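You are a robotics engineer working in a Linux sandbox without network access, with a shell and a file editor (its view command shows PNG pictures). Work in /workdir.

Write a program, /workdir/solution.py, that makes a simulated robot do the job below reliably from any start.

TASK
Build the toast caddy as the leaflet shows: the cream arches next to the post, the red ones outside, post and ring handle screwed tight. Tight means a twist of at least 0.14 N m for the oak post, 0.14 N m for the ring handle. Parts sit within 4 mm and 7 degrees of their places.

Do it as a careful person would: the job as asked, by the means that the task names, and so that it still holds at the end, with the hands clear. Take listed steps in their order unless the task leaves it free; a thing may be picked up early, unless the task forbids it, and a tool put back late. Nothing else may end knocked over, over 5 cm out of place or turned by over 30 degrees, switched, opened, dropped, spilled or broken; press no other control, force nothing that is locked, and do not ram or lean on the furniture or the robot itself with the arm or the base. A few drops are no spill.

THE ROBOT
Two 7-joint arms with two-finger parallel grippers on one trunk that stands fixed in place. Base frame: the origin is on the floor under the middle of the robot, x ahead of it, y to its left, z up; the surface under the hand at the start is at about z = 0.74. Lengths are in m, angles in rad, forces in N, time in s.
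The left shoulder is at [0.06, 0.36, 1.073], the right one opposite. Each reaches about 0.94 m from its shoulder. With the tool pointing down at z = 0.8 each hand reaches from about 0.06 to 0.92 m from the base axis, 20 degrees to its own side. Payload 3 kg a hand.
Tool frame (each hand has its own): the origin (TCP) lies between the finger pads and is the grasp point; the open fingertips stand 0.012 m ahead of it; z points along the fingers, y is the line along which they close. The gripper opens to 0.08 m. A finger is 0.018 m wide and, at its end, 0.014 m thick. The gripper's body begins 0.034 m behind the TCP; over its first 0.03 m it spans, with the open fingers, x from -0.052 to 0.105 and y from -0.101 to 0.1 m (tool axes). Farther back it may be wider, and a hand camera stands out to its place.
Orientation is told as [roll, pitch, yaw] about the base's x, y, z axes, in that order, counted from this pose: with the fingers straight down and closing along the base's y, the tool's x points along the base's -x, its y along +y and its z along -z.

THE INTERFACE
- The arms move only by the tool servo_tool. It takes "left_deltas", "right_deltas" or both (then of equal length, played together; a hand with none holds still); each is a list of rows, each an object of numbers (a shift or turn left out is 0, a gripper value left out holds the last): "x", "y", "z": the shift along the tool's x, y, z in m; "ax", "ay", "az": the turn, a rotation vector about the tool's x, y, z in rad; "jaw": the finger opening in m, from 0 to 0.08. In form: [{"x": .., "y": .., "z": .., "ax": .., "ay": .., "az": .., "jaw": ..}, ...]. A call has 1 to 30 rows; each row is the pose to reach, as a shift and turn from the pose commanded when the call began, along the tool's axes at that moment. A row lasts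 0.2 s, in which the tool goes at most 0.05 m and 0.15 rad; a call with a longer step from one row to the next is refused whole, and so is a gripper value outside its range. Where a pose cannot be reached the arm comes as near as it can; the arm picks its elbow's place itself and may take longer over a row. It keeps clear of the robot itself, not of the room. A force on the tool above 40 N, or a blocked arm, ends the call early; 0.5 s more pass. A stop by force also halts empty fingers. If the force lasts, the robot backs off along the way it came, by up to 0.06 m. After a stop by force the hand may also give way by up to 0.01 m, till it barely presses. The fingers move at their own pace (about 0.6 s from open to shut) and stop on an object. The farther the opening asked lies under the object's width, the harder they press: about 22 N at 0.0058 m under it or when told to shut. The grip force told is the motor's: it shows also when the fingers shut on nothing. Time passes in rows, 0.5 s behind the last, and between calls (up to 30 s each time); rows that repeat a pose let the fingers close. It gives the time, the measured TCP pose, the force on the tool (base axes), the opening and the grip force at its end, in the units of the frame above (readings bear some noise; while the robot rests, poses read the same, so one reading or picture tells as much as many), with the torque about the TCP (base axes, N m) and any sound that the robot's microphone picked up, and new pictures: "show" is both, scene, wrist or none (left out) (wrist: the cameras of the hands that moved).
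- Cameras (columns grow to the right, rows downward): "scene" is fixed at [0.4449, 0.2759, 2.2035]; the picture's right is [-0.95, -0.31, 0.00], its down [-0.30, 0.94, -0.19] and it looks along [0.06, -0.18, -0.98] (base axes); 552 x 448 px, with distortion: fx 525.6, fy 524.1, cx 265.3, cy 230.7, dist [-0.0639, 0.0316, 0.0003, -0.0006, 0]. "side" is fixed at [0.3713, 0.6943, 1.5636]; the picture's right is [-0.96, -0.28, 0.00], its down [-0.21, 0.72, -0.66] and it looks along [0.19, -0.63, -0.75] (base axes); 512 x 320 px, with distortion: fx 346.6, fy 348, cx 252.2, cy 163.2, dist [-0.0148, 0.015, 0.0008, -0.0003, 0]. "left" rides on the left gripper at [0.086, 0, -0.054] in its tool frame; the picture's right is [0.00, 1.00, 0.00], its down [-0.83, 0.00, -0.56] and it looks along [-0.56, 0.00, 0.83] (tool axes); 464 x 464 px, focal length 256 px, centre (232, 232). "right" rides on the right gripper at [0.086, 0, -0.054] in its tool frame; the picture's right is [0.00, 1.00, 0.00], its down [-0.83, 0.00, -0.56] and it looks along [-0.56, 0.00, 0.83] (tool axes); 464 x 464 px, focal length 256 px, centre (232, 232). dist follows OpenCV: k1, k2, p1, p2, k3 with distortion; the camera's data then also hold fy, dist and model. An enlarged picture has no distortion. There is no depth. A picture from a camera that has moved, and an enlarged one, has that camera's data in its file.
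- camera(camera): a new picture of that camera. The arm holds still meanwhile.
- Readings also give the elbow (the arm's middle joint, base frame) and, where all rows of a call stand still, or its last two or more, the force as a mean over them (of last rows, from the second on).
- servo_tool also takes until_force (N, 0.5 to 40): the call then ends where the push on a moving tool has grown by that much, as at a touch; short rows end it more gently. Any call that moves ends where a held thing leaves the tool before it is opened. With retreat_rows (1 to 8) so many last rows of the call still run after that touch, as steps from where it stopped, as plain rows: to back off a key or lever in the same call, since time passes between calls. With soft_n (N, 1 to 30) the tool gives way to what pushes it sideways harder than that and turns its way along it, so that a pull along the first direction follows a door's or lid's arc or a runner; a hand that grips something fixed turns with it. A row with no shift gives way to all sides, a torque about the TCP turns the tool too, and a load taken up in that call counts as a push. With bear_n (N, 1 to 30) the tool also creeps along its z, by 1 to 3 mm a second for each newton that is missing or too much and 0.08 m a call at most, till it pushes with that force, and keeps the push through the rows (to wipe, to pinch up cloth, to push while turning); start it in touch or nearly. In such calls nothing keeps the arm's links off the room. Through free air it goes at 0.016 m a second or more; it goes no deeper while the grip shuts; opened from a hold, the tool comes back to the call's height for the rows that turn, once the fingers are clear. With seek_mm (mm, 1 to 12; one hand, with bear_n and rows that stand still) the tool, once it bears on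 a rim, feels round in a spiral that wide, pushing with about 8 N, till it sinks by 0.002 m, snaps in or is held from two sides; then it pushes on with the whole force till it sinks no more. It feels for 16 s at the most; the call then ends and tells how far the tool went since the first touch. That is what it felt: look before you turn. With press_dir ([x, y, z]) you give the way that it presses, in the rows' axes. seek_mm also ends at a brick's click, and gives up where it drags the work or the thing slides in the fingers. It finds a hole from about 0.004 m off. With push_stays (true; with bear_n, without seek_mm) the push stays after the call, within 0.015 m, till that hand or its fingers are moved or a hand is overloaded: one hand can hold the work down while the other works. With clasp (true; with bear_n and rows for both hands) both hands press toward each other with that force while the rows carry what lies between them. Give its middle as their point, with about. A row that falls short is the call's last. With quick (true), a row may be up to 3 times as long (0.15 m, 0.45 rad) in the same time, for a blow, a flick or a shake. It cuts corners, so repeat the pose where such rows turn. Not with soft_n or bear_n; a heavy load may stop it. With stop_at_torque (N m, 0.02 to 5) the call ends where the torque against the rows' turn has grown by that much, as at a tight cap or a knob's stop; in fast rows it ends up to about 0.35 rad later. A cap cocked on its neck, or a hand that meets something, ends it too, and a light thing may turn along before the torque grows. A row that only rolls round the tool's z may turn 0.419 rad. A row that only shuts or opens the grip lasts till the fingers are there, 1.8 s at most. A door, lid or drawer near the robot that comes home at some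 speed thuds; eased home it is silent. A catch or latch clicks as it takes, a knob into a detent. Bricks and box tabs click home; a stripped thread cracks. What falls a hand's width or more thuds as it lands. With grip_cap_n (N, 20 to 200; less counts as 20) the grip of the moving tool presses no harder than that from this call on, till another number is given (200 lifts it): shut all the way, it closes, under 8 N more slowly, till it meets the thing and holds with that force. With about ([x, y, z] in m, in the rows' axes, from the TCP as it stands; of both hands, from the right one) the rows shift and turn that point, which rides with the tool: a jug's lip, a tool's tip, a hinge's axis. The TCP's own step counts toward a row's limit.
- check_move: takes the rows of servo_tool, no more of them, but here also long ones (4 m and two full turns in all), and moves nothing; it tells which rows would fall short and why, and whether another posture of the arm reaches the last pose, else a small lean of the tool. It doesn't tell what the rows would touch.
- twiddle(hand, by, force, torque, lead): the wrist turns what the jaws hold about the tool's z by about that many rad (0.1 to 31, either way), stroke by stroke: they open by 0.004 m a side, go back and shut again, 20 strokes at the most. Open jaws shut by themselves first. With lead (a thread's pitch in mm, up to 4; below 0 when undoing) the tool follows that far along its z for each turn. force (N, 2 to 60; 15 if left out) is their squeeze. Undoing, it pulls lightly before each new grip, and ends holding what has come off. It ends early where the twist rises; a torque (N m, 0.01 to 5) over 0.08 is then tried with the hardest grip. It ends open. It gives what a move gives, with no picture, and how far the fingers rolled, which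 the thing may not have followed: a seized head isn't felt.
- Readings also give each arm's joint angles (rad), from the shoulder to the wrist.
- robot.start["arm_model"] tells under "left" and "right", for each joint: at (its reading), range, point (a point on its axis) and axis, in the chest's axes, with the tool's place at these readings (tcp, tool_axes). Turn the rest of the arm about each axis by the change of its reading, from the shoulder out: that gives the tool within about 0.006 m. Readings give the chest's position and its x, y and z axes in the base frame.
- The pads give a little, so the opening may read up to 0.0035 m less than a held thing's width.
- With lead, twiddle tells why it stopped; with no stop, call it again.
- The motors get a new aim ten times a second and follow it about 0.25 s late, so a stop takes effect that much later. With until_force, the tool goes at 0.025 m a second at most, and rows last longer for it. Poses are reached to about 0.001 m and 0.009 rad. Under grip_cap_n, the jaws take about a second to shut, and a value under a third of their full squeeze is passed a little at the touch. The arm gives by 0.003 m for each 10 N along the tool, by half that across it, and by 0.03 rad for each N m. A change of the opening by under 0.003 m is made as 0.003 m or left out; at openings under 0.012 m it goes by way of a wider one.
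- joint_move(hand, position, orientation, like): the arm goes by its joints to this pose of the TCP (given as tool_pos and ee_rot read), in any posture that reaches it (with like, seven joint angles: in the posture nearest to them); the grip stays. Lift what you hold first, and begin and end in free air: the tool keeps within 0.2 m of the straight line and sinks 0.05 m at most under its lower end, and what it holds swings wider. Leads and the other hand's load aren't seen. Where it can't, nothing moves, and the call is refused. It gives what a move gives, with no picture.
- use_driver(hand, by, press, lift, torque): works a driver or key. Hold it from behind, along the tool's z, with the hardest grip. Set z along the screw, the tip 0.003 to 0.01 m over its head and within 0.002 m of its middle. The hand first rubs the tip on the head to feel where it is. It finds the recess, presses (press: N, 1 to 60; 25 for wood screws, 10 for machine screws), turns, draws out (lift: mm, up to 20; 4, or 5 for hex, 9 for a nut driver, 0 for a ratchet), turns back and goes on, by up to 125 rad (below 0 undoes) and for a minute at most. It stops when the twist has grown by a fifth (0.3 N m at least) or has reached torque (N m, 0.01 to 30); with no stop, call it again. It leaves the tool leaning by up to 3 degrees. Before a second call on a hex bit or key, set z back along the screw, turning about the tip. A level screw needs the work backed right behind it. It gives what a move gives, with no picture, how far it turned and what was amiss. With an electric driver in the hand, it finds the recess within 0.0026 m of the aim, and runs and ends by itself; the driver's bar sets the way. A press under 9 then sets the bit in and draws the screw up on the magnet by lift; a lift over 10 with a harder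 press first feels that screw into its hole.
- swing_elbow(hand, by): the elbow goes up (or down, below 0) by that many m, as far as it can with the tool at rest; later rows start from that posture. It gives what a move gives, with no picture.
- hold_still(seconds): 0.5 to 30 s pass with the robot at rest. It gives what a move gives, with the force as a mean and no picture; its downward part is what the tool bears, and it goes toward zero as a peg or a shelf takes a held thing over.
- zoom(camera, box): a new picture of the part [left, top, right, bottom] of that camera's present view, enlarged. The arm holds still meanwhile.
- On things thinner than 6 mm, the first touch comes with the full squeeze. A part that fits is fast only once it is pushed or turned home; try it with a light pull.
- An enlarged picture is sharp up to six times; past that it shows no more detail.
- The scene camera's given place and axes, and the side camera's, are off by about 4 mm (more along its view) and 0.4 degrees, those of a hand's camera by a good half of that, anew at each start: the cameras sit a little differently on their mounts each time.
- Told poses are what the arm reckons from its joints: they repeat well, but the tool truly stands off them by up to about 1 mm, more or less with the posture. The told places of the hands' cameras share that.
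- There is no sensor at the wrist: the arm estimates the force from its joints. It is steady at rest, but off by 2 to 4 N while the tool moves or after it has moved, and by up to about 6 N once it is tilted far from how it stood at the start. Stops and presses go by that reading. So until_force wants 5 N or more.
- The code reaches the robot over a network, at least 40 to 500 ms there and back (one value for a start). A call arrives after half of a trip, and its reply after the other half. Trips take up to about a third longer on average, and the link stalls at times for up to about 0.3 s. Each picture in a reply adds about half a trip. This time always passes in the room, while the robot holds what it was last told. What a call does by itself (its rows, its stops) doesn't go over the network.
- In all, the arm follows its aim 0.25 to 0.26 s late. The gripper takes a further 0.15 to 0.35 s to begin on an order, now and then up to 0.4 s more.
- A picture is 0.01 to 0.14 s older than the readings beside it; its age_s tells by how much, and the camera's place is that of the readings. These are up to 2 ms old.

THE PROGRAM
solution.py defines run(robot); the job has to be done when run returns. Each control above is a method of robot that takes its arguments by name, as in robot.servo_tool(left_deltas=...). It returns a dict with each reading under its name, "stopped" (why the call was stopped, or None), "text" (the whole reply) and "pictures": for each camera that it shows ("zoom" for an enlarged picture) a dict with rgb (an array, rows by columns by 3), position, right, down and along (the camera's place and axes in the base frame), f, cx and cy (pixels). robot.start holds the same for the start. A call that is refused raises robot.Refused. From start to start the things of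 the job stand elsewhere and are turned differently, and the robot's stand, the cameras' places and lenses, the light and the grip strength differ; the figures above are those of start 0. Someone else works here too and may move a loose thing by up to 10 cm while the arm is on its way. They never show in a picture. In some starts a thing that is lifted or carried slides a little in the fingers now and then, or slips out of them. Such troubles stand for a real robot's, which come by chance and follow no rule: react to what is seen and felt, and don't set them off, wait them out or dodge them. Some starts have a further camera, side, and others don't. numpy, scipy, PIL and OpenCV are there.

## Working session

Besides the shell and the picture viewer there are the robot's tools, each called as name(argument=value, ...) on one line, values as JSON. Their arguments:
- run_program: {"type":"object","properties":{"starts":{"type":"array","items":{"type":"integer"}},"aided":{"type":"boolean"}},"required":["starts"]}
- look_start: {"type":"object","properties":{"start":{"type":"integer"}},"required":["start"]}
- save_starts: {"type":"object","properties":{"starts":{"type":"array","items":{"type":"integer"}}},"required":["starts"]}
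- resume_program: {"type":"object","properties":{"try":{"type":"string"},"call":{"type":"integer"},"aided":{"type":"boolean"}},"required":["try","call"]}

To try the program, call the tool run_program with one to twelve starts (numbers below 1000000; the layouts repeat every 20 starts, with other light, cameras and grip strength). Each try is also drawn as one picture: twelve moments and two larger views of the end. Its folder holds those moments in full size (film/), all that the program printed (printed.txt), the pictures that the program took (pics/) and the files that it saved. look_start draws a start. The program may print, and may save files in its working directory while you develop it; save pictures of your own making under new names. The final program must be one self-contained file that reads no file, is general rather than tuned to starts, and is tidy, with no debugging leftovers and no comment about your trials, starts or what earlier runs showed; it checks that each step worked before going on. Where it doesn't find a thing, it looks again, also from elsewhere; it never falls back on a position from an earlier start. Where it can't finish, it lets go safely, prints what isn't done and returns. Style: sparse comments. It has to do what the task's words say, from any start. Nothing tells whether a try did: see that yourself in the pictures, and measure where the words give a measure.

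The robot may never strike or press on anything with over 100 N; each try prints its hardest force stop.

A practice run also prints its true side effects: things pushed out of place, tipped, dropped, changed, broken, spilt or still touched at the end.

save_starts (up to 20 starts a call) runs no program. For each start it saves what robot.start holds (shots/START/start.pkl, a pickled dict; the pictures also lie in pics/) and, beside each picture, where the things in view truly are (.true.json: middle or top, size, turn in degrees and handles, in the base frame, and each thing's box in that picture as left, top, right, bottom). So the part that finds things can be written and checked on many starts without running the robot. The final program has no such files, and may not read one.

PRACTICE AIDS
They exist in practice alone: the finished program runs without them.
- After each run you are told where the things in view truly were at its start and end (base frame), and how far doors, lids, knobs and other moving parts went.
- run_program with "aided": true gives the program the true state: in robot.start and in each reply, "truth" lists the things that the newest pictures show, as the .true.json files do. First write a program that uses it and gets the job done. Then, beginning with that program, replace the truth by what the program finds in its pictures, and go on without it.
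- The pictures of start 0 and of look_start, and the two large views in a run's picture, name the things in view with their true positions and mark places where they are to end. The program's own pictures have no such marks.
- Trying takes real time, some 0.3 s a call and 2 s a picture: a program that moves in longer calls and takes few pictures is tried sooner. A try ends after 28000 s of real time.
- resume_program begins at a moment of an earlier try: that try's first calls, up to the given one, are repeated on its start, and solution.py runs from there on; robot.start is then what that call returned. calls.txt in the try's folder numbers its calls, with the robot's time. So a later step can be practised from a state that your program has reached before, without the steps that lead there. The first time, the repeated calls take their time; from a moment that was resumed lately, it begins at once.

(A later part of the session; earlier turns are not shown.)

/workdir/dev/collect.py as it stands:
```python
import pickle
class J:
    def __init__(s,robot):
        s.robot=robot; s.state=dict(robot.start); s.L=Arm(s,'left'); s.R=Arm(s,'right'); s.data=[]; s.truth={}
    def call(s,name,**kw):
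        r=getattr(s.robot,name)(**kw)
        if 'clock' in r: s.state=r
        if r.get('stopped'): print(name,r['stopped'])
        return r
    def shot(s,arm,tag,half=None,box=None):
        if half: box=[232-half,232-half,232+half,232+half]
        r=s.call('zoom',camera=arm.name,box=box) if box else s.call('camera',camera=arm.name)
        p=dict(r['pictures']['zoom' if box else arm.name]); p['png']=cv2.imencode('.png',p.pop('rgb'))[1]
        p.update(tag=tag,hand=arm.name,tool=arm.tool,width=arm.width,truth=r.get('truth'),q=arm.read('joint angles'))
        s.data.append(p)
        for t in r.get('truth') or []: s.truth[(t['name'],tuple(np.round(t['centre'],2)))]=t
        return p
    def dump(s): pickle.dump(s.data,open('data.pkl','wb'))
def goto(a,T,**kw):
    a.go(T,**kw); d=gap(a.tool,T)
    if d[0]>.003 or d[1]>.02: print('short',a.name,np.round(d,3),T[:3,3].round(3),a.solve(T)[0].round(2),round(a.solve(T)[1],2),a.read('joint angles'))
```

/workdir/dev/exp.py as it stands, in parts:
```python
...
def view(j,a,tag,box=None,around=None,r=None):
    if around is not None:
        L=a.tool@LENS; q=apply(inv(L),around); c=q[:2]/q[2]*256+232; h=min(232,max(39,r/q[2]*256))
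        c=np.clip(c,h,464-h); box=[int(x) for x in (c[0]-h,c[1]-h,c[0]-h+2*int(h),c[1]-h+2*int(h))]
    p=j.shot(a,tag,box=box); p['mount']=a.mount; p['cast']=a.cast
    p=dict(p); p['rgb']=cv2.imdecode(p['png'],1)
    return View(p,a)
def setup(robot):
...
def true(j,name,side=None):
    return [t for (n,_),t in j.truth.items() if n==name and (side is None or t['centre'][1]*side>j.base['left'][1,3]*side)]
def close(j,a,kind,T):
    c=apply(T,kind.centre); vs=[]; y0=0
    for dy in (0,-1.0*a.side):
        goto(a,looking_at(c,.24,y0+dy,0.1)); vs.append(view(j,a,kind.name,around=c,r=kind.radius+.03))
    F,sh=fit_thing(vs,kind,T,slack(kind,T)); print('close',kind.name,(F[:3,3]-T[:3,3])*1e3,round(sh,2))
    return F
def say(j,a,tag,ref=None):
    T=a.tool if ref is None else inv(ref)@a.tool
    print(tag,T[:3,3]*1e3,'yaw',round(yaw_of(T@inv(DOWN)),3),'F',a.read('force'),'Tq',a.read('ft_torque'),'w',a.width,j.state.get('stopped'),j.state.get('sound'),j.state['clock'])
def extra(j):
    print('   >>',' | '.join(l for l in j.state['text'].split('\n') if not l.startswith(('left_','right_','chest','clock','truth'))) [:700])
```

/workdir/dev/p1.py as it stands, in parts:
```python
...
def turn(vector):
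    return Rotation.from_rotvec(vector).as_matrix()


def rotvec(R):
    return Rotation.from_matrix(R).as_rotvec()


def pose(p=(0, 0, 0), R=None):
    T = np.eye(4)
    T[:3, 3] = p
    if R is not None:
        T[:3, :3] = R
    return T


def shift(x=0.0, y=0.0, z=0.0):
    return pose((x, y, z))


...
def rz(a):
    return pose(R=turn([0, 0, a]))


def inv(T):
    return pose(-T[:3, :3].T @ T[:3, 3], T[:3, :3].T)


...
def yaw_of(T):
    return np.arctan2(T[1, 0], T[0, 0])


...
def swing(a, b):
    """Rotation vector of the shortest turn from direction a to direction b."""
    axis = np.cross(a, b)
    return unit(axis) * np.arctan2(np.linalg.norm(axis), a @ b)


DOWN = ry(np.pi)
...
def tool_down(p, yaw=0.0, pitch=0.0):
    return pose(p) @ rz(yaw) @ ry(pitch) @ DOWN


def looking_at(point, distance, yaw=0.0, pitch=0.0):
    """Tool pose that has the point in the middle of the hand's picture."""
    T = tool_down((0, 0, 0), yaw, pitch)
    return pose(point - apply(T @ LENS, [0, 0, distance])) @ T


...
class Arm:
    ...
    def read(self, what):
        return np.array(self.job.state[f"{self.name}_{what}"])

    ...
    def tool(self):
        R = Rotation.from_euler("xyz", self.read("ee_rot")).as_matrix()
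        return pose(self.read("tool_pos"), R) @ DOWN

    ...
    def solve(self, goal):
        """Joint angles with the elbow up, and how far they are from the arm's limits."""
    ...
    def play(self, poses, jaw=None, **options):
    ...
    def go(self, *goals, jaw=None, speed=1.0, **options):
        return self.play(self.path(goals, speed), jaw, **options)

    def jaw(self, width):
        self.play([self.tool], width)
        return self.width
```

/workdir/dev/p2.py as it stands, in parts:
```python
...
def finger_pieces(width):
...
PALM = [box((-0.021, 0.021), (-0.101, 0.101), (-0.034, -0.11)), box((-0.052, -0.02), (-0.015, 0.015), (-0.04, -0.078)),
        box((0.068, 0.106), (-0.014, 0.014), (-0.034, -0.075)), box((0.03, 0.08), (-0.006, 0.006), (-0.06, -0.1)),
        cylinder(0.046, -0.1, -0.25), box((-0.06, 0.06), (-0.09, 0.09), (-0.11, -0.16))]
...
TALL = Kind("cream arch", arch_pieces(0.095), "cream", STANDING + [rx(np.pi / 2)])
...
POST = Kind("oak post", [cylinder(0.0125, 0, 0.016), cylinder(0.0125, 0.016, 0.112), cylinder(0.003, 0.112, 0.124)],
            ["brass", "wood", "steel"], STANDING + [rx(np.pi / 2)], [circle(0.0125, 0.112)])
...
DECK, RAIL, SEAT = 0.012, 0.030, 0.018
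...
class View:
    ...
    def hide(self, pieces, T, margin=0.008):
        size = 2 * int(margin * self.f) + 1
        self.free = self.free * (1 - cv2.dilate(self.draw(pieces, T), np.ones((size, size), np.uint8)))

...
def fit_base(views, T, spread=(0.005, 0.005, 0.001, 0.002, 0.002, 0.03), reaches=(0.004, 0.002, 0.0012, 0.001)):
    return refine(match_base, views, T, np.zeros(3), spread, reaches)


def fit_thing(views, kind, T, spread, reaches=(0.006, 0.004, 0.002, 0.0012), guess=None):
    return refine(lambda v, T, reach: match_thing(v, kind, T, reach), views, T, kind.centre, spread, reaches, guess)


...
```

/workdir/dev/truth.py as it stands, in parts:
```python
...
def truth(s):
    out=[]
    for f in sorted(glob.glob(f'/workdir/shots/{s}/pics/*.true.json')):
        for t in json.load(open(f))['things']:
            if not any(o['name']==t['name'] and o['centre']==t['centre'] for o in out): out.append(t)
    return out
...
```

run_program(starts=[0], aided=true)

```text
start 0: the program ran to its end; ended at 171 s after 52 calls; force stops 0; side effects: none; picture: runs/007_start0/film.png
truly, at the start (base frame, m): toast caddy base middle [0.606, -0.022, 0.755], turned 12.0 degrees; tall arch middle [0.537, 0.334, 0.795], turned -90.0 degrees; tall arch middle [0.537, 0.264, 0.795], turned -90.0 degrees; low arch middle [0.537, 0.369, 0.785], turned -90.0 degrees; low arch middle [0.537, 0.299, 0.785], turned -90.0 degrees; tall arch middle [0.517, -0.287, 0.795], turned -88.0 degrees; tall arch middle [0.518, -0.322, 0.795], turned -88.0 degrees; low arch middle [0.516, -0.252, 0.785], turned -88.0 degrees; low arch middle [0.52, -0.357, 0.785], turned -88.0 degrees; crumb tray middle [0.683, 0.172, 0.747], turned -29.0 degrees;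 butter pot middle [0.716, 0.437, 0.768], turned -101.0 degrees; crumb tray middle [0.635, -0.213, 0.755], turned 123.0 degrees; jam pot middle [0.71, -0.362, 0.768], turned -88.0 degrees; oak post middle [0.647, 0.412, 0.81], turned -90.0 degrees; ring handle middle [0.664, -0.439, 0.752], turned 178.0 degrees; teal drying board middle [0.594, -0.322, 0.753], turned -88.0 degrees
truly, at the end (base frame, m): toast caddy base middle [0.6, -0.016, 0.755], turned 12.0 degrees; tall arch middle [0.537, 0.334, 0.795], turned -90.0 degrees; tall arch middle [0.537, 0.264, 0.795], turned -90.0 degrees; low arch middle [0.537, 0.369, 0.785], turned -90.0 degrees; low arch middle [0.537, 0.299, 0.785], turned -90.0 degrees; tall arch middle [0.517, -0.287, 0.795], turned -88.0 degrees; tall arch middle [0.518, -0.322, 0.795], turned -88.0 degrees; low arch middle [0.516, -0.252, 0.785], turned -88.0 degrees; low arch middle [0.52, -0.357, 0.785], turned -88.0 degrees; crumb tray middle [0.683, 0.172, 0.747], turned -29.0 degrees; butter pot middle [0.716, 0.437, 0.768], turned -101.0 degrees; crumb tray middle [0.635, -0.213, 0.755], turned 123.0 degrees; jam pot middle [0.71, -0.362, 0.768], turned -88.0 degrees; oak post middle [0.6, -0.016, 0.82], turned -82.0 degrees; teal drying board middle [0.594, -0.322, 0.753], turned -88.0 degrees; toast caddy leaflet middle [0.945, 0.047, 0.873], turned -91.0 degrees
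.39 -0.13  1.65  2.56  2.75  1.53]
close oak post [ 2.36 -1.12 -1.82] 0.71
w 0.0246
lifted [649.2 411.6 873.6] yaw -0.002 F [ 2.3 -0.8 -1.1] Tq [-0.09  0.09 -0.13] w 0.0246 None None 64.6
base [ 0.22 -0.02 -0.17] 0.917910447761194
post [ 0.18  0.47 -0.21] 0.8064516129032258
hover [ -1.1   -1.19 133.17] yaw -0.218 F [ 1.7 -0.6 -1.9] Tq [-0.03  0.12  0.08] w 0.0246 None None 74.7
servo_tool stopped in row 9 (left hand): the force on the tool changed by as much as was asked; the commanded pose now lies on the row's line, as far along as the tool got
down [ -0.96  -0.6  118.57] yaw -0.218 F [0.6 1.1 0.8] Tq [-0.23  0.09  0.02] w 0.0246 stopped in row 9 (left hand): the force on the tool changed by as much as was asked; the commanded pose now lies on the row's line, as far along as the tool got None 77.0
   >> left joints allow a turn about the tool's z of: [4.712, -1.92] | stopped in row 9 (left hand): the force on the tool changed by as much as was asked; the commanded pose now lies on the row's line, as far along as the tool got
seek [ -1.94   4.74 117.57] yaw -0.236 F [ 0.2 -1.6  6. ] Tq [-0.01  0.04  0.02] w 0.0246 None None 94.4
   >> left joints allow a turn about the tool's z of: [4.712, -1.92] | the left tool went since the first touch: [-0.0025, 0.0049, -0.0012]
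twiddle the twist at the wrist rose to the torque asked for
tw [ -3.84   7.71 114.47] yaw -2.431 F [ 1.1 -0.3 -0.4] Tq [-0.02  0.07 -0.02] w 0.0387 the twist at the wrist rose to the torque asked for None 168.3
   >> fingers rolled: 18.727 | strokes: 8 | stopped: the twist at the wrist rose to the torque asked for
clock: 168.3
left_tool_pos: [0.6016, -0.0154, 0.8533]
left_ee_rot: [0.002, 0.012, -2.215]
left_force: [1.1, -0.3, -0.4]
left_mean force: [1.19, -0.2, -0.43]
left_ft_torque: [-0.02, 0.07, -0.02]
left_gripper_width: 0.0387
left_grasp_force: 0.0
left_joint angles: [0.258, 0.651, 0.387, 1.773, -0.351, 0.782, -1.389]
left_elbow: [0.2961, 0.266, 1.2781]
right_tool_pos: [0.6068, -0.1737, 0.9157]
right_ee_rot: [0.0, -0.403, 1.572]
right_force: [-1.3, -0.3, -1.4]
right_mean force: [-1.36, -0.27, -1.41]
right_ft_torque: [-0.02, -0.17, -0.03]
right_gripper_width: 0.0801
right_grasp_force: 0.0
right_joint angles: [0.625, 0.302, -0.377, 2.147, 0.768, 0.757, -1.885]
right_elbow: [0.2129, -0.287, 1.352]
chest position: [-0.0, 0.0003, 1.0731]
chest axes: [[1.0, 0.0, 0.0], [0.0, 1.0, 0.0], [0.0, 0.0, 1.0]]
fingers rolled: 18.727
strokes: 8
stopped: the twist at the wrist rose to the torque asked for
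```

```bash
cd /workdir/dev
cat > e3.py <<'EOF'
def arch_grasp(h,s,th,cam,depth=.010):
    t=np.arctan(np.tan(th)*.059/.047); n=np.array([s*np.sin(th),0,np.cos(th)])
    p=np.array([s*.059*np.sin(t),0,h-.047+.047*np.cos(t)])+n*(.012-depth)
    x=np.array([-s*np.cos(th),0,np.sin(th)])*cam
    return pose(p,np.c_[x,np.cross(-n,x),-n])
def register(v,B,spread=(.003,.003,.002,.003,.003,.01)):
    F,sh=fit_base([v],B,spread); v.told=B@inv(F)@v.told; return (F[:3,3]-B[:3,3])*1e3,round(sh,2)
def run(robot):
    j=setup(robot); a=j.L; o=j.R; B=j.base['left']
    try:
        t=true(j,'tall arch',1)[0]; P=close(j,a,TALL,pose(np.array(t['centre'])-[0,0,.0475])@rz(np.radians(t['yaw']+90)))
        Gs=[arch_grasp(.095,s,.45,1) for s in (1,-1)]
        goals=[B@shift(u,0,DECK)@rz(r) for u in (.04,) for r in (np.pi/2,-np.pi/2)]
        m,G,goal=max(((min(a.solve(P@G)[1],a.solve(g@G)[1]),G,g) for G in Gs for g in goals),key=lambda x:x[0]); print('margin',m)
        goto(a,shift(z=.05)@P@G@shift(z=-.03),jaw=.016); goto(a,P@G@shift(z=-.03)); a.go(P@G,speed=.4); print('w',a.jaw(0))
        grip=inv(a.tool)@P
        n=grip[:3,1]; grip=pose(R=turn(swing(n,np.array([0,np.sign(n[1]),0]))))@grip; grip[1,3]=0
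        a.go(shift(z=.03)@a.tool,speed=.3); a.go(shift(z=.12)@a.tool)
        H=shift(z=.022)@goal
        goto(a,shift(z=.12)@H@inv(grip)); goto(a,H@inv(grip))
        c=goal[:3,3]+[0,0,.05]; az=yaw_of(B)+np.pi/2*np.array([.5,1.5,2.5,3.5]); az=max(az,key=np.sin); az=(az+np.pi)%(2*np.pi)-np.pi
        goto(o,shift(z=.08)@looking_at(c,.34,az,-.25)); goto(o,looking_at(c,.34,az,-.25))
        def measure():
            vs=[view(j,a,'hover',around=c-[0,0,.03],r=.12),view(j,o,'obs',around=c,r=.09)]; out=[]
            for v in vs:
                free=v.free; v.hide(TALL.pieces,a.tool@grip); v.hide(finger_pieces(.005)+PALM,a.tool); out.append(register(v,B)); v.free=free; v.hide(finger_pieces(.005)+PALM,a.tool)
            F,sh=fit_thing(vs,TALL,a.tool@grip,(.002,.001,.002,.005,.02,.005),(.004,.002,.001,.001))
            D=inv(goal)@F; D0=inv(goal)@a.tool@grip
            print('reg',out,'fit',D[:3,3]*1e3,rotvec(D[:3,:3])*1e3,round(sh,2),'pred',D0[:3,3]*1e3,rotvec(D0[:3,:3])*1e3)
            return inv(a.tool)@F
        grip=measure(); a.go(H@inv(grip)); grip=measure()
        def rel(tag):
            D=inv(goal)@a.tool@grip; print(tag,D[:3,3]*1e3,rotvec(D[:3,:3])*1e3,a.read('force'),bool(j.state['stopped']),end=' | ')
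        for off in ((0,0,0),(0,.0006,0),(0,-.0006,0),(0,.0012,0),(0,-.0012,0),(.0012,0,0),(-.0012,0,0),(.002,0,0),(0,0,.015),(0,0,-.025),(0,.002,0),(0,0,0)):
            S=goal@shift(off[0],off[1],.021)@rz(off[2]); a.go(S@inv(grip)); print('\n',off,end=' '); rel('hover')
            a.play([shift(z=-.002*k)@a.tool for k in range(1,8)],until_force=5); rel('down')
            a.go(shift(z=.022-(inv(goal)@a.tool@grip)[2,3])@a.tool)
            if off in((0,-.0012,0),(.002,0,0),(0,.002,0)): print(); grip=measure()
        a.go(goal@shift(z=.021)@inv(grip)); a.play([shift(z=-.002*k)@a.tool for k in range(1,7)],until_force=5); rel('last')
        print(a.jaw(.009)); view(j,o,'obs',around=c,r=.09); a.go(a.tool@shift(z=-.04),speed=.4); view(j,o,'obs',around=c,r=.09)
        a.go(shift(z=.12)@a.tool); o.go(shift(z=.1)@o.tool); goto(o,tool_down((.45,-.35,1.08),0,0))
        t=true(j,'oak post')[0]; P=close(j,a,POST,pose(np.array(t['centre'])-[0,0,.062]))
        G=tool_down(P[:3,3]+[0,0,.104],0)
        goto(a,shift(z=.06)@G,jaw=.05); a.go(G,speed=.5); print('w',a.jaw(0))
        a.go(shift(z=.03)@a.tool,speed=.3); a.go(shift(z=.12)@a.tool)
        H=tool_down(B[:3,3]+[0,0,.030+.104+.004],0.9)
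        goto(a,shift(z=.1)@H); goto(a,H)
        v=view(j,a,'hover',around=B[:3,3]+[0,0,.03],r=.12); B2,sh=fit_base([v],B,(.003,.003,.0005,.001,.001,.02)); print('base',(B2[:3,3]-B[:3,3])*1e3,sh)
        a.go(shift(*(B2[:2,3]-a.tool[:2,3]))@a.tool); say(j,a,'hover',B2)
        a.play([shift(z=-.002*k)@a.tool for k in range(1,13)],until_force=6); j.state['stopped']=None; say(j,a,'down',B2)
        j.call('twiddle',hand='left',by=28,force=30,torque=.15,lead=1.0); extra(j); j.state['stopped']=None; say(j,a,'tw',B2)
        a.go(a.tool@rz(-.7)); a.jaw(0); say(j,a,'grip',B2)
        for k in range(16):
            a.play([a.tool@rz(.03)]*3); print(round(yaw_of(a.tool@inv(DOWN)),3),a.read('ft_torque')[2],j.state.get('sound'),end=' ; ')
        a.jaw(.04); say(j,a,'open',B2)
        v=view(j,a,'hover',around=B[:3,3]+[0,0,.03],r=.12); print(np.degrees(yaw_of(B2)),np.degrees(yaw_of(fit_base([v],B2,(.005,.005,.001,.002,.002,.2),(.01,.006,.004,.002,.001))[0])))
        a.go(shift(z=.1)@a.tool)
    finally: j.dump()
EOF
sed -i "s/        if r.get('stopped'): print(name,r\['stopped'\])/        if r.get('stopped') and 'as much as was asked' not in r['stopped']: print(name,r['stopped'][:150])/" collect.py
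cat p1.py p2.py collect.py exp.py e3.py > ../solution.py
```

```text
(no output)
```

run_program(starts=[0], aided=true)

```text
start 0: the program ran to its end; ended at 245 s after 134 calls; force stops 0; side effects: none; picture: runs/008_start0/film.png
truly, at the start (base frame, m): toast caddy base middle [0.606, -0.022, 0.755], turned 12.0 degrees; tall arch middle [0.537, 0.334, 0.795], turned -90.0 degrees; tall arch middle [0.537, 0.264, 0.795], turned -90.0 degrees; low arch middle [0.537, 0.369, 0.785], turned -90.0 degrees; low arch middle [0.537, 0.299, 0.785], turned -90.0 degrees; tall arch middle [0.517, -0.287, 0.795], turned -88.0 degrees; tall arch middle [0.518, -0.322, 0.795], turned -88.0 degrees; low arch middle [0.516, -0.252, 0.785], turned -88.0 degrees; low arch middle [0.52, -0.357, 0.785], turned -88.0 degrees; crumb tray middle [0.683, 0.172, 0.747], turned -29.0 degrees; butter pot middle [0.716, 0.437, 0.768], turned -101.0 degrees; crumb tray middle [0.635, -0.213, 0.755], turned 123.0 degrees; jam pot middle [0.71, -0.362, 0.768], turned -88.0 degrees; oak post middle [0.647, 0.412, 0.81], turned -90.0 degrees; ring handle middle [0.664, -0.439, 0.752], turned 178.0 degrees; teal drying board middle [0.594, -0.322, 0.753], turned -88.0 degrees
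truly, at the end (base frame, m): toast caddy base middle [0.605, -0.022, 0.755], turned 12.0 degrees; tall arch middle [0.645, -0.014, 0.8], turned 12.0 degrees; tall arch middle [0.537, 0.264, 0.795], turned -90.0 degrees; low arch middle [0.537, 0.369, 0.785], turned -90.0 degrees; low arch middle [0.537, 0.299, 0.785], turned -90.0 degrees; tall arch middle [0.517, -0.287, 0.795], turned -88.0 degrees; tall arch middle [0.518, -0.322, 0.795], turned -88.0 degrees; low arch middle [0.516, -0.252, 0.785], turned -88.0 degrees; low arch middle [0.52, -0.357, 0.785], turned -88.0 degrees; crumb tray middle [0.683, 0.172, 0.747], turned -29.0 degrees; butter pot middle [0.716, 0.437, 0.768], turned -101.0 degrees; crumb tray middle [0.635, -0.213, 0.755], turned 123.0 degrees; jam pot middle [0.71, -0.362, 0.768], turned -88.0 degrees; oak post middle [0.605, -0.022, 0.82], turned -38.0 degrees; ring handle middle [0.664, -0.439, 0.752], turned 178.0 degrees; teal drying board middle [0.594, -0.322, 0.753], turned -88.0 degrees
.2] False | 
 (-0.0012, 0, 0) hover [-1.39 -0.66 21.91] [-6.35  0.87 -1.49] [-0.3  0.5 -2.1] False | down [-1.48 -0.76 17.44] [-7.26  1.87 -1.06] [ 0.3  0.  -1.2] True | 
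 (0.002, 0, 0) hover [ 1.12  0.57 20.84] [0.87 1.9  1.08] [ 0.2 -1.6 -1.5] False | down [1.64 0.14 6.84] [0.87 1.9  1.08] [ 2.1 -0.2 -1. ] False | 
reg [(array([0., 0., 0.]), 0.0), (array([ 0.32,  0.2 , -0.1 ]), np.float64(0.89))] fit [ 0.51 -0.47 22.03] [-3.67 21.87  0.39] 0.5 pred [ 1.51  0.48 22.04] [0.87 1.9  1.08]

 (0, 0, 0.015) hover [ 0.15 -0.27 21.46] [-1.67 -2.13 14.53] [ 1.6 -0.5 -1.8] False | down [-0.28 -0.5   7.39] [-3.51 -1.15 12.35] [ 2.9 -0.1 -0.4] False | 
 (0, 0, -0.025) hover [-0.76  0.65 20.67] [  7.44   7.86 -27.61] [ 1.8 -0.1 -1.7] False | down [ 0.65  0.11 16.71] [  7.43   5.87 -25.6 ] [ 1.2 -0.5  0.3] True | 
 (0, 0.002, 0) hover [ 1.39  1.46 20.82] [ -5.3  -10.13  -2.85] [ 1.9  0.1 -0.7] False | down [ 0.51  1.35 17.48] [-3.49 -8.12 -5.66] [ 1.5  0.7 -0.9] True | 
reg [(array([0., 0., 0.]), 0.0), (array([ 0.39,  0.17, -0.05]), np.float64(0.89))] fit [-0.41  2.39 22.61] [-1.22 -7.98 -2.09] 0.57 pred [ 0.89  1.1  21.45] [-5.32 -9.13 -4.85]

 (0, 0, 0) hover [ 0.09  0.48 21.77] [-1.23  0.02 -2.08] [ 1.1  1.1 -2.8] False | down [0.24 0.24 7.87] [-1.23  0.02 -2.08] [ 1.4 -0.5 -0.7] False | last [ 0.55 -0.24  9.57] [-1.23  0.02 -2.08] [ 1.9  0.1 -0.1] False | 0.0093
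close oak post [ 1.53 -0.27 -1.01] 0.74
w 0.0246
base [ 0.21  0.15 -0.32] 0.5402843601895735
hover [  0.1   -0.21 138.52] yaw 0.68 F [-1.1 -0.9 -2.1] Tq [-0.02 -0.06  0.15] w 0.0246 None None 147.7
down [  0.05   0.93 124.92] yaw 0.68 F [-0.2  0.7  0.2] Tq [-0.14 -0.12  0.11] w 0.0246 None None 150.1
twiddle the twist at the wrist rose to the torque asked for
   >> fingers rolled: 18.309 | strokes: 8 | stopped: the twist at the wrist rose to the torque asked for
tw [ -1.24   0.19 122.82] yaw -1.223 F [ 1.2 -1.  -0.2] Tq [ 0.01  0.04 -0.12] w 0.0384 None None 220.8
grip [ -1.07   0.46 123.12] yaw -0.524 F [-0.1  1.6 -0.9] Tq [-0.13  0.11  0.02] w 0.0237 None None 223.6
-0.327 0.15 None ; -0.36 0.17 None ; -0.388 0.12 None ; -0.415 0.12 None ; -0.445 0.35 None ; -0.473 0.33 None ; -0.505 0.38 None ; -0.534 0.36 None ; -0.564 0.29 None ; -0.592 0.22 None ; -0.627 0.21 None ; -0.653 0.27 None ; -0.684 0.24 None ; -0.716 0.17 None ; -0.743 0.19 None ; -0.778 0.14 None ; open [ -0.93  -0.29 123.12] yaw -1.004 F [ 0.9 -1.   0.1] Tq [-0.16  0.15 -0.05] w 0.0405 None None 243.8
12.431859321867183 12.209232358378301
```

```bash
cd /workdir && cat runs/008_start0/printed.txt | cut -c1-260
```

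```text
cal 4 [ 0.4  -1.32  0.56 -4.55 -1.35 -0.65]
cal 4 [-0.61 -0.06  1.54  2.38  3.45  0.26]
close cream arch [ 0.75 -0.99 -0.32] 0.89
margin 0.44305086408893013
w 0.0045
reg [(array([0., 0., 0.]), 0.0), (array([ 0.37,  0.13, -0.15]), np.float64(0.89))] fit [-0.47 -0.45 22.18] [-2.38  7.53 -0.65] 0.58 pred [ 0.62  0.24 22.21] [-0.11  0.17  0.89]
reg [(array([0., 0., 0.]), 0.0), (array([ 0.43,  0.1 , -0.07]), np.float64(0.88))] fit [ 0.41 -0.63 21.54] [-2.09 -3.89  0.56] 0.58 pred [ 0.5  -0.75 21.69] [-2.36 -1.47  1.34]

 (0, 0, 0) hover [-0.9   0.38 21.34] [-2.09 -3.89  0.56] [ 0.7 -0.3 -2.1] False | down [-0.15 -0.4   7.64] [-2.09 -3.89  0.56] [ 1.5  0.2 -0.7] False | 
 (0, 0.0006, 0) hover [-0.65  1.12 21.23] [-2.11  5.11 -1.43] [ 2.4  0.  -2.6] False | down [-0.62  0.84  7.03] [ 4.2   5.13 -0.44] [1.6 0.2 0.2] False | 
 (0, -0.0006, 0) hover [-0.36 -0.84 21.87] [-3.01  3.11 -1.  ] [ 1.3 -0.1 -3.1] False | down [ 0.45 -1.32  7.57] [-3.01  3.11 -1.  ] [ 0.  -0.5 -1.1] False | 
 (0, 0.0012, 0) hover [ 0.43  1.52 20.48] [-2.09 -5.89 -1.44] [ 1.7 -0.3 -0.1] False | down [0.73 0.34 6.98] [-3.9  -5.9  -0.59] [ 1.  -1.2  0.1] False | 
 (0, -0.0012, 0) hover [-0.84 -0.57 22.07] [4.21 3.13 1.56] [ 1.6 -0.5 -3.1] False | down [-0.62 -0.45  8.17] [ 4.21  3.13 -0.44] [ 0.8  0.8 -0.7] False | 
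reg [(array([0., 0., 0.]), 0.0), (array([ 0.33,  0.13, -0.1 ]), np.float64(0.88))] fit [-0.37 -1.53 21.54] [0.87 1.9  0.08] 0.57 pred [-0.54 -1.01 21.47] [4.21 3.13 0.56]

 (0.0012, 0, 0) hover [ 1.32  0.21 20.94] [ 0.87  1.9  -1.92] [ 1.7 -0.7 -0.9] False | down [0.74 0.33 7.24] [ 0.87  1.9  -1.92] [ 3.1  0.3 -0.2] False | 
 (-0.0012, 0, 0) hover [-1.39 -0.66 21.91] [-6.35  0.87 -1.49] [-0.3  0.5 -2.1] False | down [-1.48 -0.76 17.44] [-7.26  1.87 -1.06] [ 0.3  0.  -1.2] True | 
 (0.002, 0, 0) hover [ 1.12  0.57 20.84] [0.87 1.9  1.08] [ 0.2 -1.6 -1.5] False | down [1.64 0.14 6.84] [0.87 1.9  1.08] [ 2.1 -0.2 -1. ] False | 
reg [(array([0., 0., 0.]), 0.0), (array([ 0.32,  0.2 , -0.1 ]), np.float64(0.89))] fit [ 0.51 -0.47 22.03] [-3.67 21.87  0.39] 0.5 pred [ 1.51  0.48 22.04] [0.87 1.9  1.08]

 (0, 0, 0.015) hover [ 0.15 -0.27 21.46] [-1.67 -2.13 14.53] [ 1.6 -0.5 -1.8] False | down [-0.28 -0.5   7.39] [-3.51 -1.15 12.35] [ 2.9 -0.1 -0.4] False | 
 (0, 0, -0.025) hover [-0.76  0.65 20.67] [  7.44   7.86 -27.61] [ 1.8 -0.1 -1.7] False | down [ 0.65  0.11 16.71] [  7.43   5.87 -25.6 ] [ 1.2 -0.5  0.3] True | 
 (0, 0.002, 0) hover [ 1.39  1.46 20.82] [ -5.3  -10.13  -2.85] [ 1.9  0.1 -0.7] False | down [ 0.51  1.35 17.48] [-3.49 -8.12 -5.66] [ 1.5  0.7 -0.9] True | 
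reg [(array([0., 0., 0.]), 0.0), (array([ 0.39,  0.17, -0.05]), np.float64(0.89))] fit [-0.41  2.39 22.61] [-1.22 -7.98 -2.09] 0.57 pred [ 0.89  1.1  21.45] [-5.32 -9.13 -4.85]

 (0, 0, 0) hover [ 0.09  0.48 21.77] [-1.23  0.02 -2.08] [ 1.1  1.1 -2.8] False | down [0.24 0.24 7.87] [-1.23  0.02 -2.08] [ 1.4 -0.5 -0.7] False | last [ 0.55 -0.24  9.57] [-1.23  0.02 -2.08] [ 1.9  0.1 -0.1] False | 0.0093
close oak post [ 1.53 -0.27 -1.01] 0.74
w 0.0246
base [ 0.21  0.15 -0.32] 0.5402843601895735
hover [  0.1   -0.21 138.52] yaw 0.68 F [-1.1 -0.9 -2.1] Tq [-0.02 -0.06  0.15] w 0.0246 None None 147.7
down [  0.05   0.93 124.92] yaw 0.68 F [-0.2  0.7  0.2] Tq [-0.14 -0.12  0.11] w 0.0246 None None 150.1
twiddle the twist at the wrist rose to the torque asked for
   >> fingers rolled: 18.309 | strokes: 8 | stopped: the twist at the wrist rose to the torque asked for
tw [ -1.24   0.19 122.82] yaw -1.223 F [ 1.2 -1.  -0.2] Tq [ 0.01  0.04 -0.12] w 0.0384 None None 220.8
grip [ -1.07   0.46 123.12] yaw -0.524 F [-0.1  1.6 -0.9] Tq [-0.13  0.11  0.02] w 0.0237 None None 223.6
-0.327 0.15 None ; -0.36 0.17 None ; -0.388 0.12 None ; -0.415 0.12 None ; -0.445 0.35 None ; -0.473 0.33 None ; -0.505 0.38 None ; -0.534 0.36 None ; -0.564 0.29 None ; -0.592 0.22 None ; -0.627 0.21 None ; -0.653 0.27 None ; -0.684 0.24 None ; -0.716 0.17 No
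12.431859321867183 12.209232358378301
```

```bash
cd /workdir
tail -24 runs/008_start0/calls.txt | cut -c1-220; grep -il crack runs/008_start0/* 2>/dev/null
```

```text
111 147.7 s servo_tool
112 150.1 s servo_tool
113 220.8 s twiddle
114 222.4 s servo_tool
115 223.6 s servo_tool
116 224.8 s servo_tool
117 225.9 s servo_tool
118 227.1 s servo_tool
119 228.3 s servo_tool
120 229.5 s servo_tool
121 230.7 s servo_tool
122 231.9 s servo_tool
123 233.1 s servo_tool
124 234.3 s servo_tool
125 235.4 s servo_tool
126 236.6 s servo_tool
127 237.8 s servo_tool
128 239.0 s servo_tool
129 240.2 s servo_tool
130 241.4 s servo_tool
131 242.6 s servo_tool
132 243.8 s servo_tool
133 243.9 s zoom
134 245.1 s servo_tool
```

```bash
cd /workdir/dev && cat > e4.py <<'EOF'
def run(robot):
    j=J(robot); a=j.L; o=j.R
    for k in (a,o): goto(k,tool_down((.5,.3*k.side,1.08),0,.3)); view(j,k,'survey')
    tr=lambda n:[t for (m,_),t in j.truth.items() if m==n][0]
    o.go(tool_down((.45,-.4,1.08)))
    B=pose(np.array(tr('toast caddy base')['centre'])-[0,0,.015])@rz(np.radians(tr('toast caddy base')['yaw']))
    G=tool_down(np.array(tr('oak post')['centre'])+[0,0,.042],0)
    goto(a,shift(z=.08)@G,jaw=.05); a.go(G,speed=.5); print('w',a.jaw(0))
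    a.go(shift(z=.03)@a.tool,speed=.3); a.go(shift(z=.12)@a.tool)
    H=tool_down(B[:3,3]+[0,0,.030+.104+.004],0)
    goto(a,shift(z=.1)@H); goto(a,H)
    def ramp(tag,n,d):
        print(tag,end=': ')
        for k in range(n):
            a.play([a.tool@rz(d)]*3); s=[l for l in j.state['text'].split('\n') if not l.startswith(('left','right','chest','clock','truth'))]
            print(round(yaw_of(a.tool@inv(DOWN)),2),a.read('ft_torque')[2],*s,end=' ; ')
        print()
    ramp('air',12,.08); ramp('airback',12,-.08); goto(a,H)
    a.play([shift(z=-.002*k)@a.tool for k in range(1,13)],until_force=6); j.state['stopped']=None; say(j,a,'down',B)
    j.call('twiddle',hand='left',by=15.5,force=30,lead=1.0); extra(j); j.state['stopped']=None; say(j,a,'tw',B)
    a.go(tool_down(a.tool[:3,3],1.5)); a.jaw(0); say(j,a,'grip',B)
    ramp('a',12,.2); ramp('b',45,.06)
    a.jaw(.04); say(j,a,'open',B)
    a.go(shift(z=.1)@a.tool)
EOF
cat p1.py p2.py collect.py exp.py e4.py > ../solution.py
```

```text
(no output)
```

run_program(starts=[0,21], aided=true)

```text
start 0: the program ran to its end; ended at 180 s after 101 calls; force stops 0; side effects: none; picture: runs/009_start0/film.png
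truly, at the start (base frame, m): toast caddy base middle [0.606, -0.022, 0.755], turned 12.0 degrees; tall arch middle [0.537, 0.334, 0.795], turned -90.0 degrees; tall arch middle [0.537, 0.264, 0.795], turned -90.0 degrees; low arch middle [0.537, 0.369, 0.785], turned -90.0 degrees; low arch middle [0.537, 0.299, 0.785], turned -90.0 degrees; tall arch middle [0.517, -0.287, 0.795], turned -88.0 degrees; tall arch middle [0.518, -0.322, 0.795], turned -88.0 degrees; low arch middle [0.516, -0.252, 0.785], turned -88.0 degrees; low arch middle [0.52, -0.357, 0.785], turned -88.0 degrees; crumb tray middle [0.683, 0.172, 0.747], turned -29.0 degrees; butter pot middle [0.716, 0.437, 0.768], turned -101.0 degrees; crumb tray middle [0.635, -0.213, 0.755], turned 123.0 degrees; jam pot middle [0.71, -0.362, 0.768], turned -88.0 degrees; oak post middle [0.647, 0.412, 0.81], turned -90.0 degrees; ring handle middle [0.664, -0.439, 0.752], turned 178.0 degrees; teal drying board middle [0.594, -0.322, 0.753], turned -88.0 degrees
truly, at the end (base frame, m): toast caddy base middle [0.609, -0.02, 0.755], turned -67.0 degrees; tall arch middle [0.537, 0.334, 0.795], turned -90.0 degrees; tall arch middle [0.537, 0.264, 0.795], turned -90.0 degrees; low arch middle [0.537, 0.369, 0.785], turned -90.0 degrees; low arch middle [0.537, 0.299, 0.785], turned -90.0 degrees; tall arch middle [0.517, -0.287, 0.795], turned -88.0 degrees; tall arch middle [0.518, -0.322, 0.795], turned -88.0 degrees; low arch middle [0.516, -0.252, 0.785], turned -88.0 degrees; low arch middle [0.52, -0.357, 0.785], turned -88.0 degrees; crumb tray middle [0.683, 0.172, 0.747], turned -29.0 degrees; butter pot middle [0.716, 0.437, 0.768], turned -101.0 degrees; crumb tray middle [0.617, -0.232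, 0.755], turned 146.0 degrees; jam pot middle [0.71, -0.362, 0.768], turned -88.0 degrees; oak post middle [0.609, -0.02, 0.82], turned -169.0 degrees; ring handle middle [0.664, -0.439, 0.752], turned 178.0 degrees; toast caddy leaflet middle [0.945, 0.047, 0.873], turned -91.0 degrees
w 0.0246
air: -0.07 -0.04 ; -0.16 -0.12 ; -0.24 0.0 ; -0.32 0.08 ; -0.4 0.01 ; -0.48 0.11 ; -0.56 0.11 ; -0.63 0.11 ; -0.72 -0.08 ; -0.79 0.1 ; -0.87 0.04 ; -0.95 -0.04 ; 
airback: -0.88 0.01 ; -0.79 -0.07 ; -0.72 -0.02 ; -0.64 -0.1 ; -0.56 -0.19 ; -0.48 0.04 ; -0.4 0.01 ; -0.32 -0.1 ; -0.24 0.07 ; -0.16 -0.03 ; -0.08 -0.16 ; 0.0 -0.03 ; 
down [ -0.21   0.45 124.  ] yaw -0.209 F [ 0.5 -0.3  0.3] Tq [-0.11  0.    0.08] w 0.0246 None None 46.5
   >> fingers rolled: 15.499 | strokes: 6
tw [  0.14   1.61 122.4 ] yaw 3.126 F [ 1.5 -0.9 -1.1] Tq [-0.07  0.15 -0.02] w 0.0387 None None 99.3
grip [ -0.04   1.24 122.  ] yaw 1.29 F [0.3 0.  0.2] Tq [-0.15  0.07 -0.01] w 0.0237 None None 108.2
a: 1.3 -0.13 ; 1.1 -0.05 ; 0.9 0.05 ; 0.7 0.01 ; 0.5 -0.03 ; 0.3 0.01 ; 0.1 -0.09 ; -0.1 0.09 ; -0.3 0.09 ; -0.5 -0.09 ; -0.7 0.07 ; -0.9 -0.12 ; 
b: -0.96 0.03 ; -1.02 0.01 ; -1.08 0.04 ; -1.14 -0.04 ; -1.2 -0.04 ; -1.26 0.12 ; -1.32 -0.02 ; -1.38 -0.04 ; -1.44 0.07 ; -1.5 -0.03 ; -1.56 0.1 ; -1.62 -0.01 ; -1.68 -0.06 ; -1.74 0.0 ; -1.8 -0.05 ; -1.86 0.07 ; -1.92 0.13 ; -1.98 -0.04 ; -2.04 0.11 ; -2.1 -0.09 ; -2.16 0.08 ; -2.22 0.01 ; -2.28 -0.01 ; -2.34 -0.06 ; -2.39 0.09 ; -2.46 -0.03 ; -2.52 -0.05 ; -2.57 0.08 ; -2.64 -0.08 ; -2.7 0.01 ; -2.76 0.08 ; -2.82 0.08 ; -2.88 -0.06 ; -2.94 -0.09 ; -3.0 0.19 ; -3.06 -0.06 ; -3.11 0.13 ; 3.11 0.11 ; 3.05 0.33 ; 2.99 0.34 ; 2.94 0.16 ; 2.87 0.31 ; 2.81 0.27 ; 2.75 0.21 ; 2.69 0.03 ; 
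open [ -0.53   1.34 121.7 ] yaw 2.477 F [ 1.8 -0.9 -1.1] Tq [0.07 0.17 0.05] w 0.0405 None None 178.7

start 21: the program ran to its end; ended at 196 s after 101 calls; force stops 0; side effects: none; picture: runs/009_start21/film.png
truly, at the start (base frame, m): toast caddy base middle [0.552, -0.03, 0.755], turned 107.0 degrees; tall arch middle [0.47, 0.302, 0.795], turned -92.0 degrees; tall arch middle [0.467, 0.232, 0.795], turned -92.0 degrees; low arch middle [0.472, 0.337, 0.785], turned -92.0 degrees; low arch middle [0.469, 0.267, 0.785], turned -92.0 degrees; tall arch middle [0.47, -0.337, 0.795], turned -90.0 degrees; tall arch middle [0.47, -0.372, 0.795], turned -90.0 degrees; low arch middle [0.47, -0.302, 0.785], turned -90.0 degrees; low arch middle [0.47, -0.407, 0.785], turned -90.0 degrees; crumb tray middle [0.664, 0.301, 0.755], turned -20.0 degrees; butter pot middle [0.402, 0.387, 0.768], turned -171.0 degrees; crumb tray middle [0.634, -0.332, 0.755], turned -111.0 degrees; jam pot middle [0.66, -0.42, 0.768], turned -90.0 degrees; oak post middle [0.583, 0.375, 0.81], turned -92.0 degrees; ring handle middle [0.638, -0.491, 0.754], turned -33.0 degrees; teal drying board middle [0.545, -0.375, 0.753], turned -90.0 degrees
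truly, at the end (base frame, m): toast caddy base middle [0.551, -0.028, 0.755], turned -28.0 degrees; tall arch middle [0.47, 0.302, 0.795], turned -92.0 degrees; tall arch middle [0.467, 0.232, 0.795], turned -92.0 degrees; low arch middle [0.472, 0.337, 0.785], turned -92.0 degrees; low arch middle [0.469, 0.267, 0.785], turned -92.0 degrees; tall arch middle [0.47, -0.337, 0.795], turned -90.0 degrees; tall arch middle [0.47, -0.372, 0.795], turned -90.0 degrees; low arch middle [0.47, -0.302, 0.785], turned -90.0 degrees; low arch middle [0.47, -0.407, 0.785], turned -90.0 degrees; crumb tray middle [0.664, 0.301, 0.755], turned -20.0 degrees; butter pot middle [0.402, 0.387, 0.768], turned -171.0 degrees; crumb tray middle [0.634, -0.332, 0.755], turned -111.0 degrees; jam pot middle [0.66, -0.42, 0.768], turned -90.0 degrees; oak post middle [0.551, -0.028, 0.82], turned 169.0 degrees; ring handle middle [0.638, -0.491, 0.754], turned -33.0 degrees; teal drying board middle [0.545, -0.375, 0.753], turned -90.0 degrees
w 0.0247
air: -0.08 0.03 ; -0.16 -0.04 ; -0.24 0.0 ; -0.32 0.0 ; -0.39 0.05 ; -0.47 0.12 ; -0.56 0.08 ; -0.64 0.07 ; -0.72 -0.03 ; -0.8 -0.05 ; -0.88 0.0 ; -0.96 0.11 ; 
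airback: -0.89 0.12 ; -0.8 0.04 ; -0.72 0.03 ; -0.64 0.08 ; -0.56 0.05 ; -0.48 0.06 ; -0.4 -0.01 ; -0.33 -0.07 ; -0.24 0.02 ; -0.16 0.01 ; -0.08 0.02 ; -0.0 0.07 ; 
down [  0.16  -0.15 124.5 ] yaw -1.872 F [-1.2 -2.4  2.1] Tq [ 0.37 -0.08  0.11] w 0.0247 None None 52.9
   >> fingers rolled: 15.499 | strokes: 6
tw [  2.52   1.74 120.9 ] yaw 1.477 F [ 0.5 -0.7  0.4] Tq [0.15 0.07 0.03] w 0.0385 None None 106.4
grip [  3.     1.28 121.1 ] yaw -0.363 F [-2.9  1.1  0.2] Tq [-0.13 -0.14 -0.03] w 0.0239 None None 115.7
a: 1.3 -0.09 ; 1.1 -0.02 ; 0.9 0.01 ; 0.7 0.1 ; 0.5 0.1 ; 0.3 0.05 ; 0.1 0.04 ; -0.09 0.07 ; -0.3 0.05 ; -0.49 0.04 ; -0.7 -0.01 ; -0.9 -0.06 ; 
b: -0.96 0.05 ; -1.02 0.02 ; -1.08 -0.01 ; -1.14 0.01 ; -1.19 0.01 ; -1.26 -0.03 ; -1.31 0.01 ; -1.37 -0.02 ; -1.44 -0.02 ; -1.5 0.05 ; -1.55 0.05 ; -1.61 0.06 ; -1.68 -0.04 ; -1.74 -0.03 ; -1.79 -0.07 ; -1.85 -0.07 ; -1.91 -0.03 ; -1.98 -0.03 ; -2.03 -0.06 ; -2.1 -0.01 ; -2.15 -0.01 ; -2.22 0.04 ; -2.28 -0.04 ; -2.34 0.01 ; -2.4 0.09 ; -2.46 0.05 ; -2.52 0.07 ; -2.58 0.06 ; -2.63 0.02 ; -2.7 0.0 ; -2.76 -0.03 ; -2.82 0.0 ; -2.88 0.1 ; -2.93 0.09 ; -3.0 0.0 ; -3.05 0.02 ; -3.11 0.02 ; 3.1 -0.02 ; 3.05 0.02 ; 2.99 0.04 ; 2.92 0.09 ; 2.87 0.09 ; 2.8 0.06 ; 2.75 0.09 ; 2.69 0.04 ; 
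open [  3.17   1.12 121.1 ] yaw 0.82 F [ 1.1 -1.5  0.6] Tq [ 0.14  0.14 -0.04] w 0.0398 None None 194.8
```

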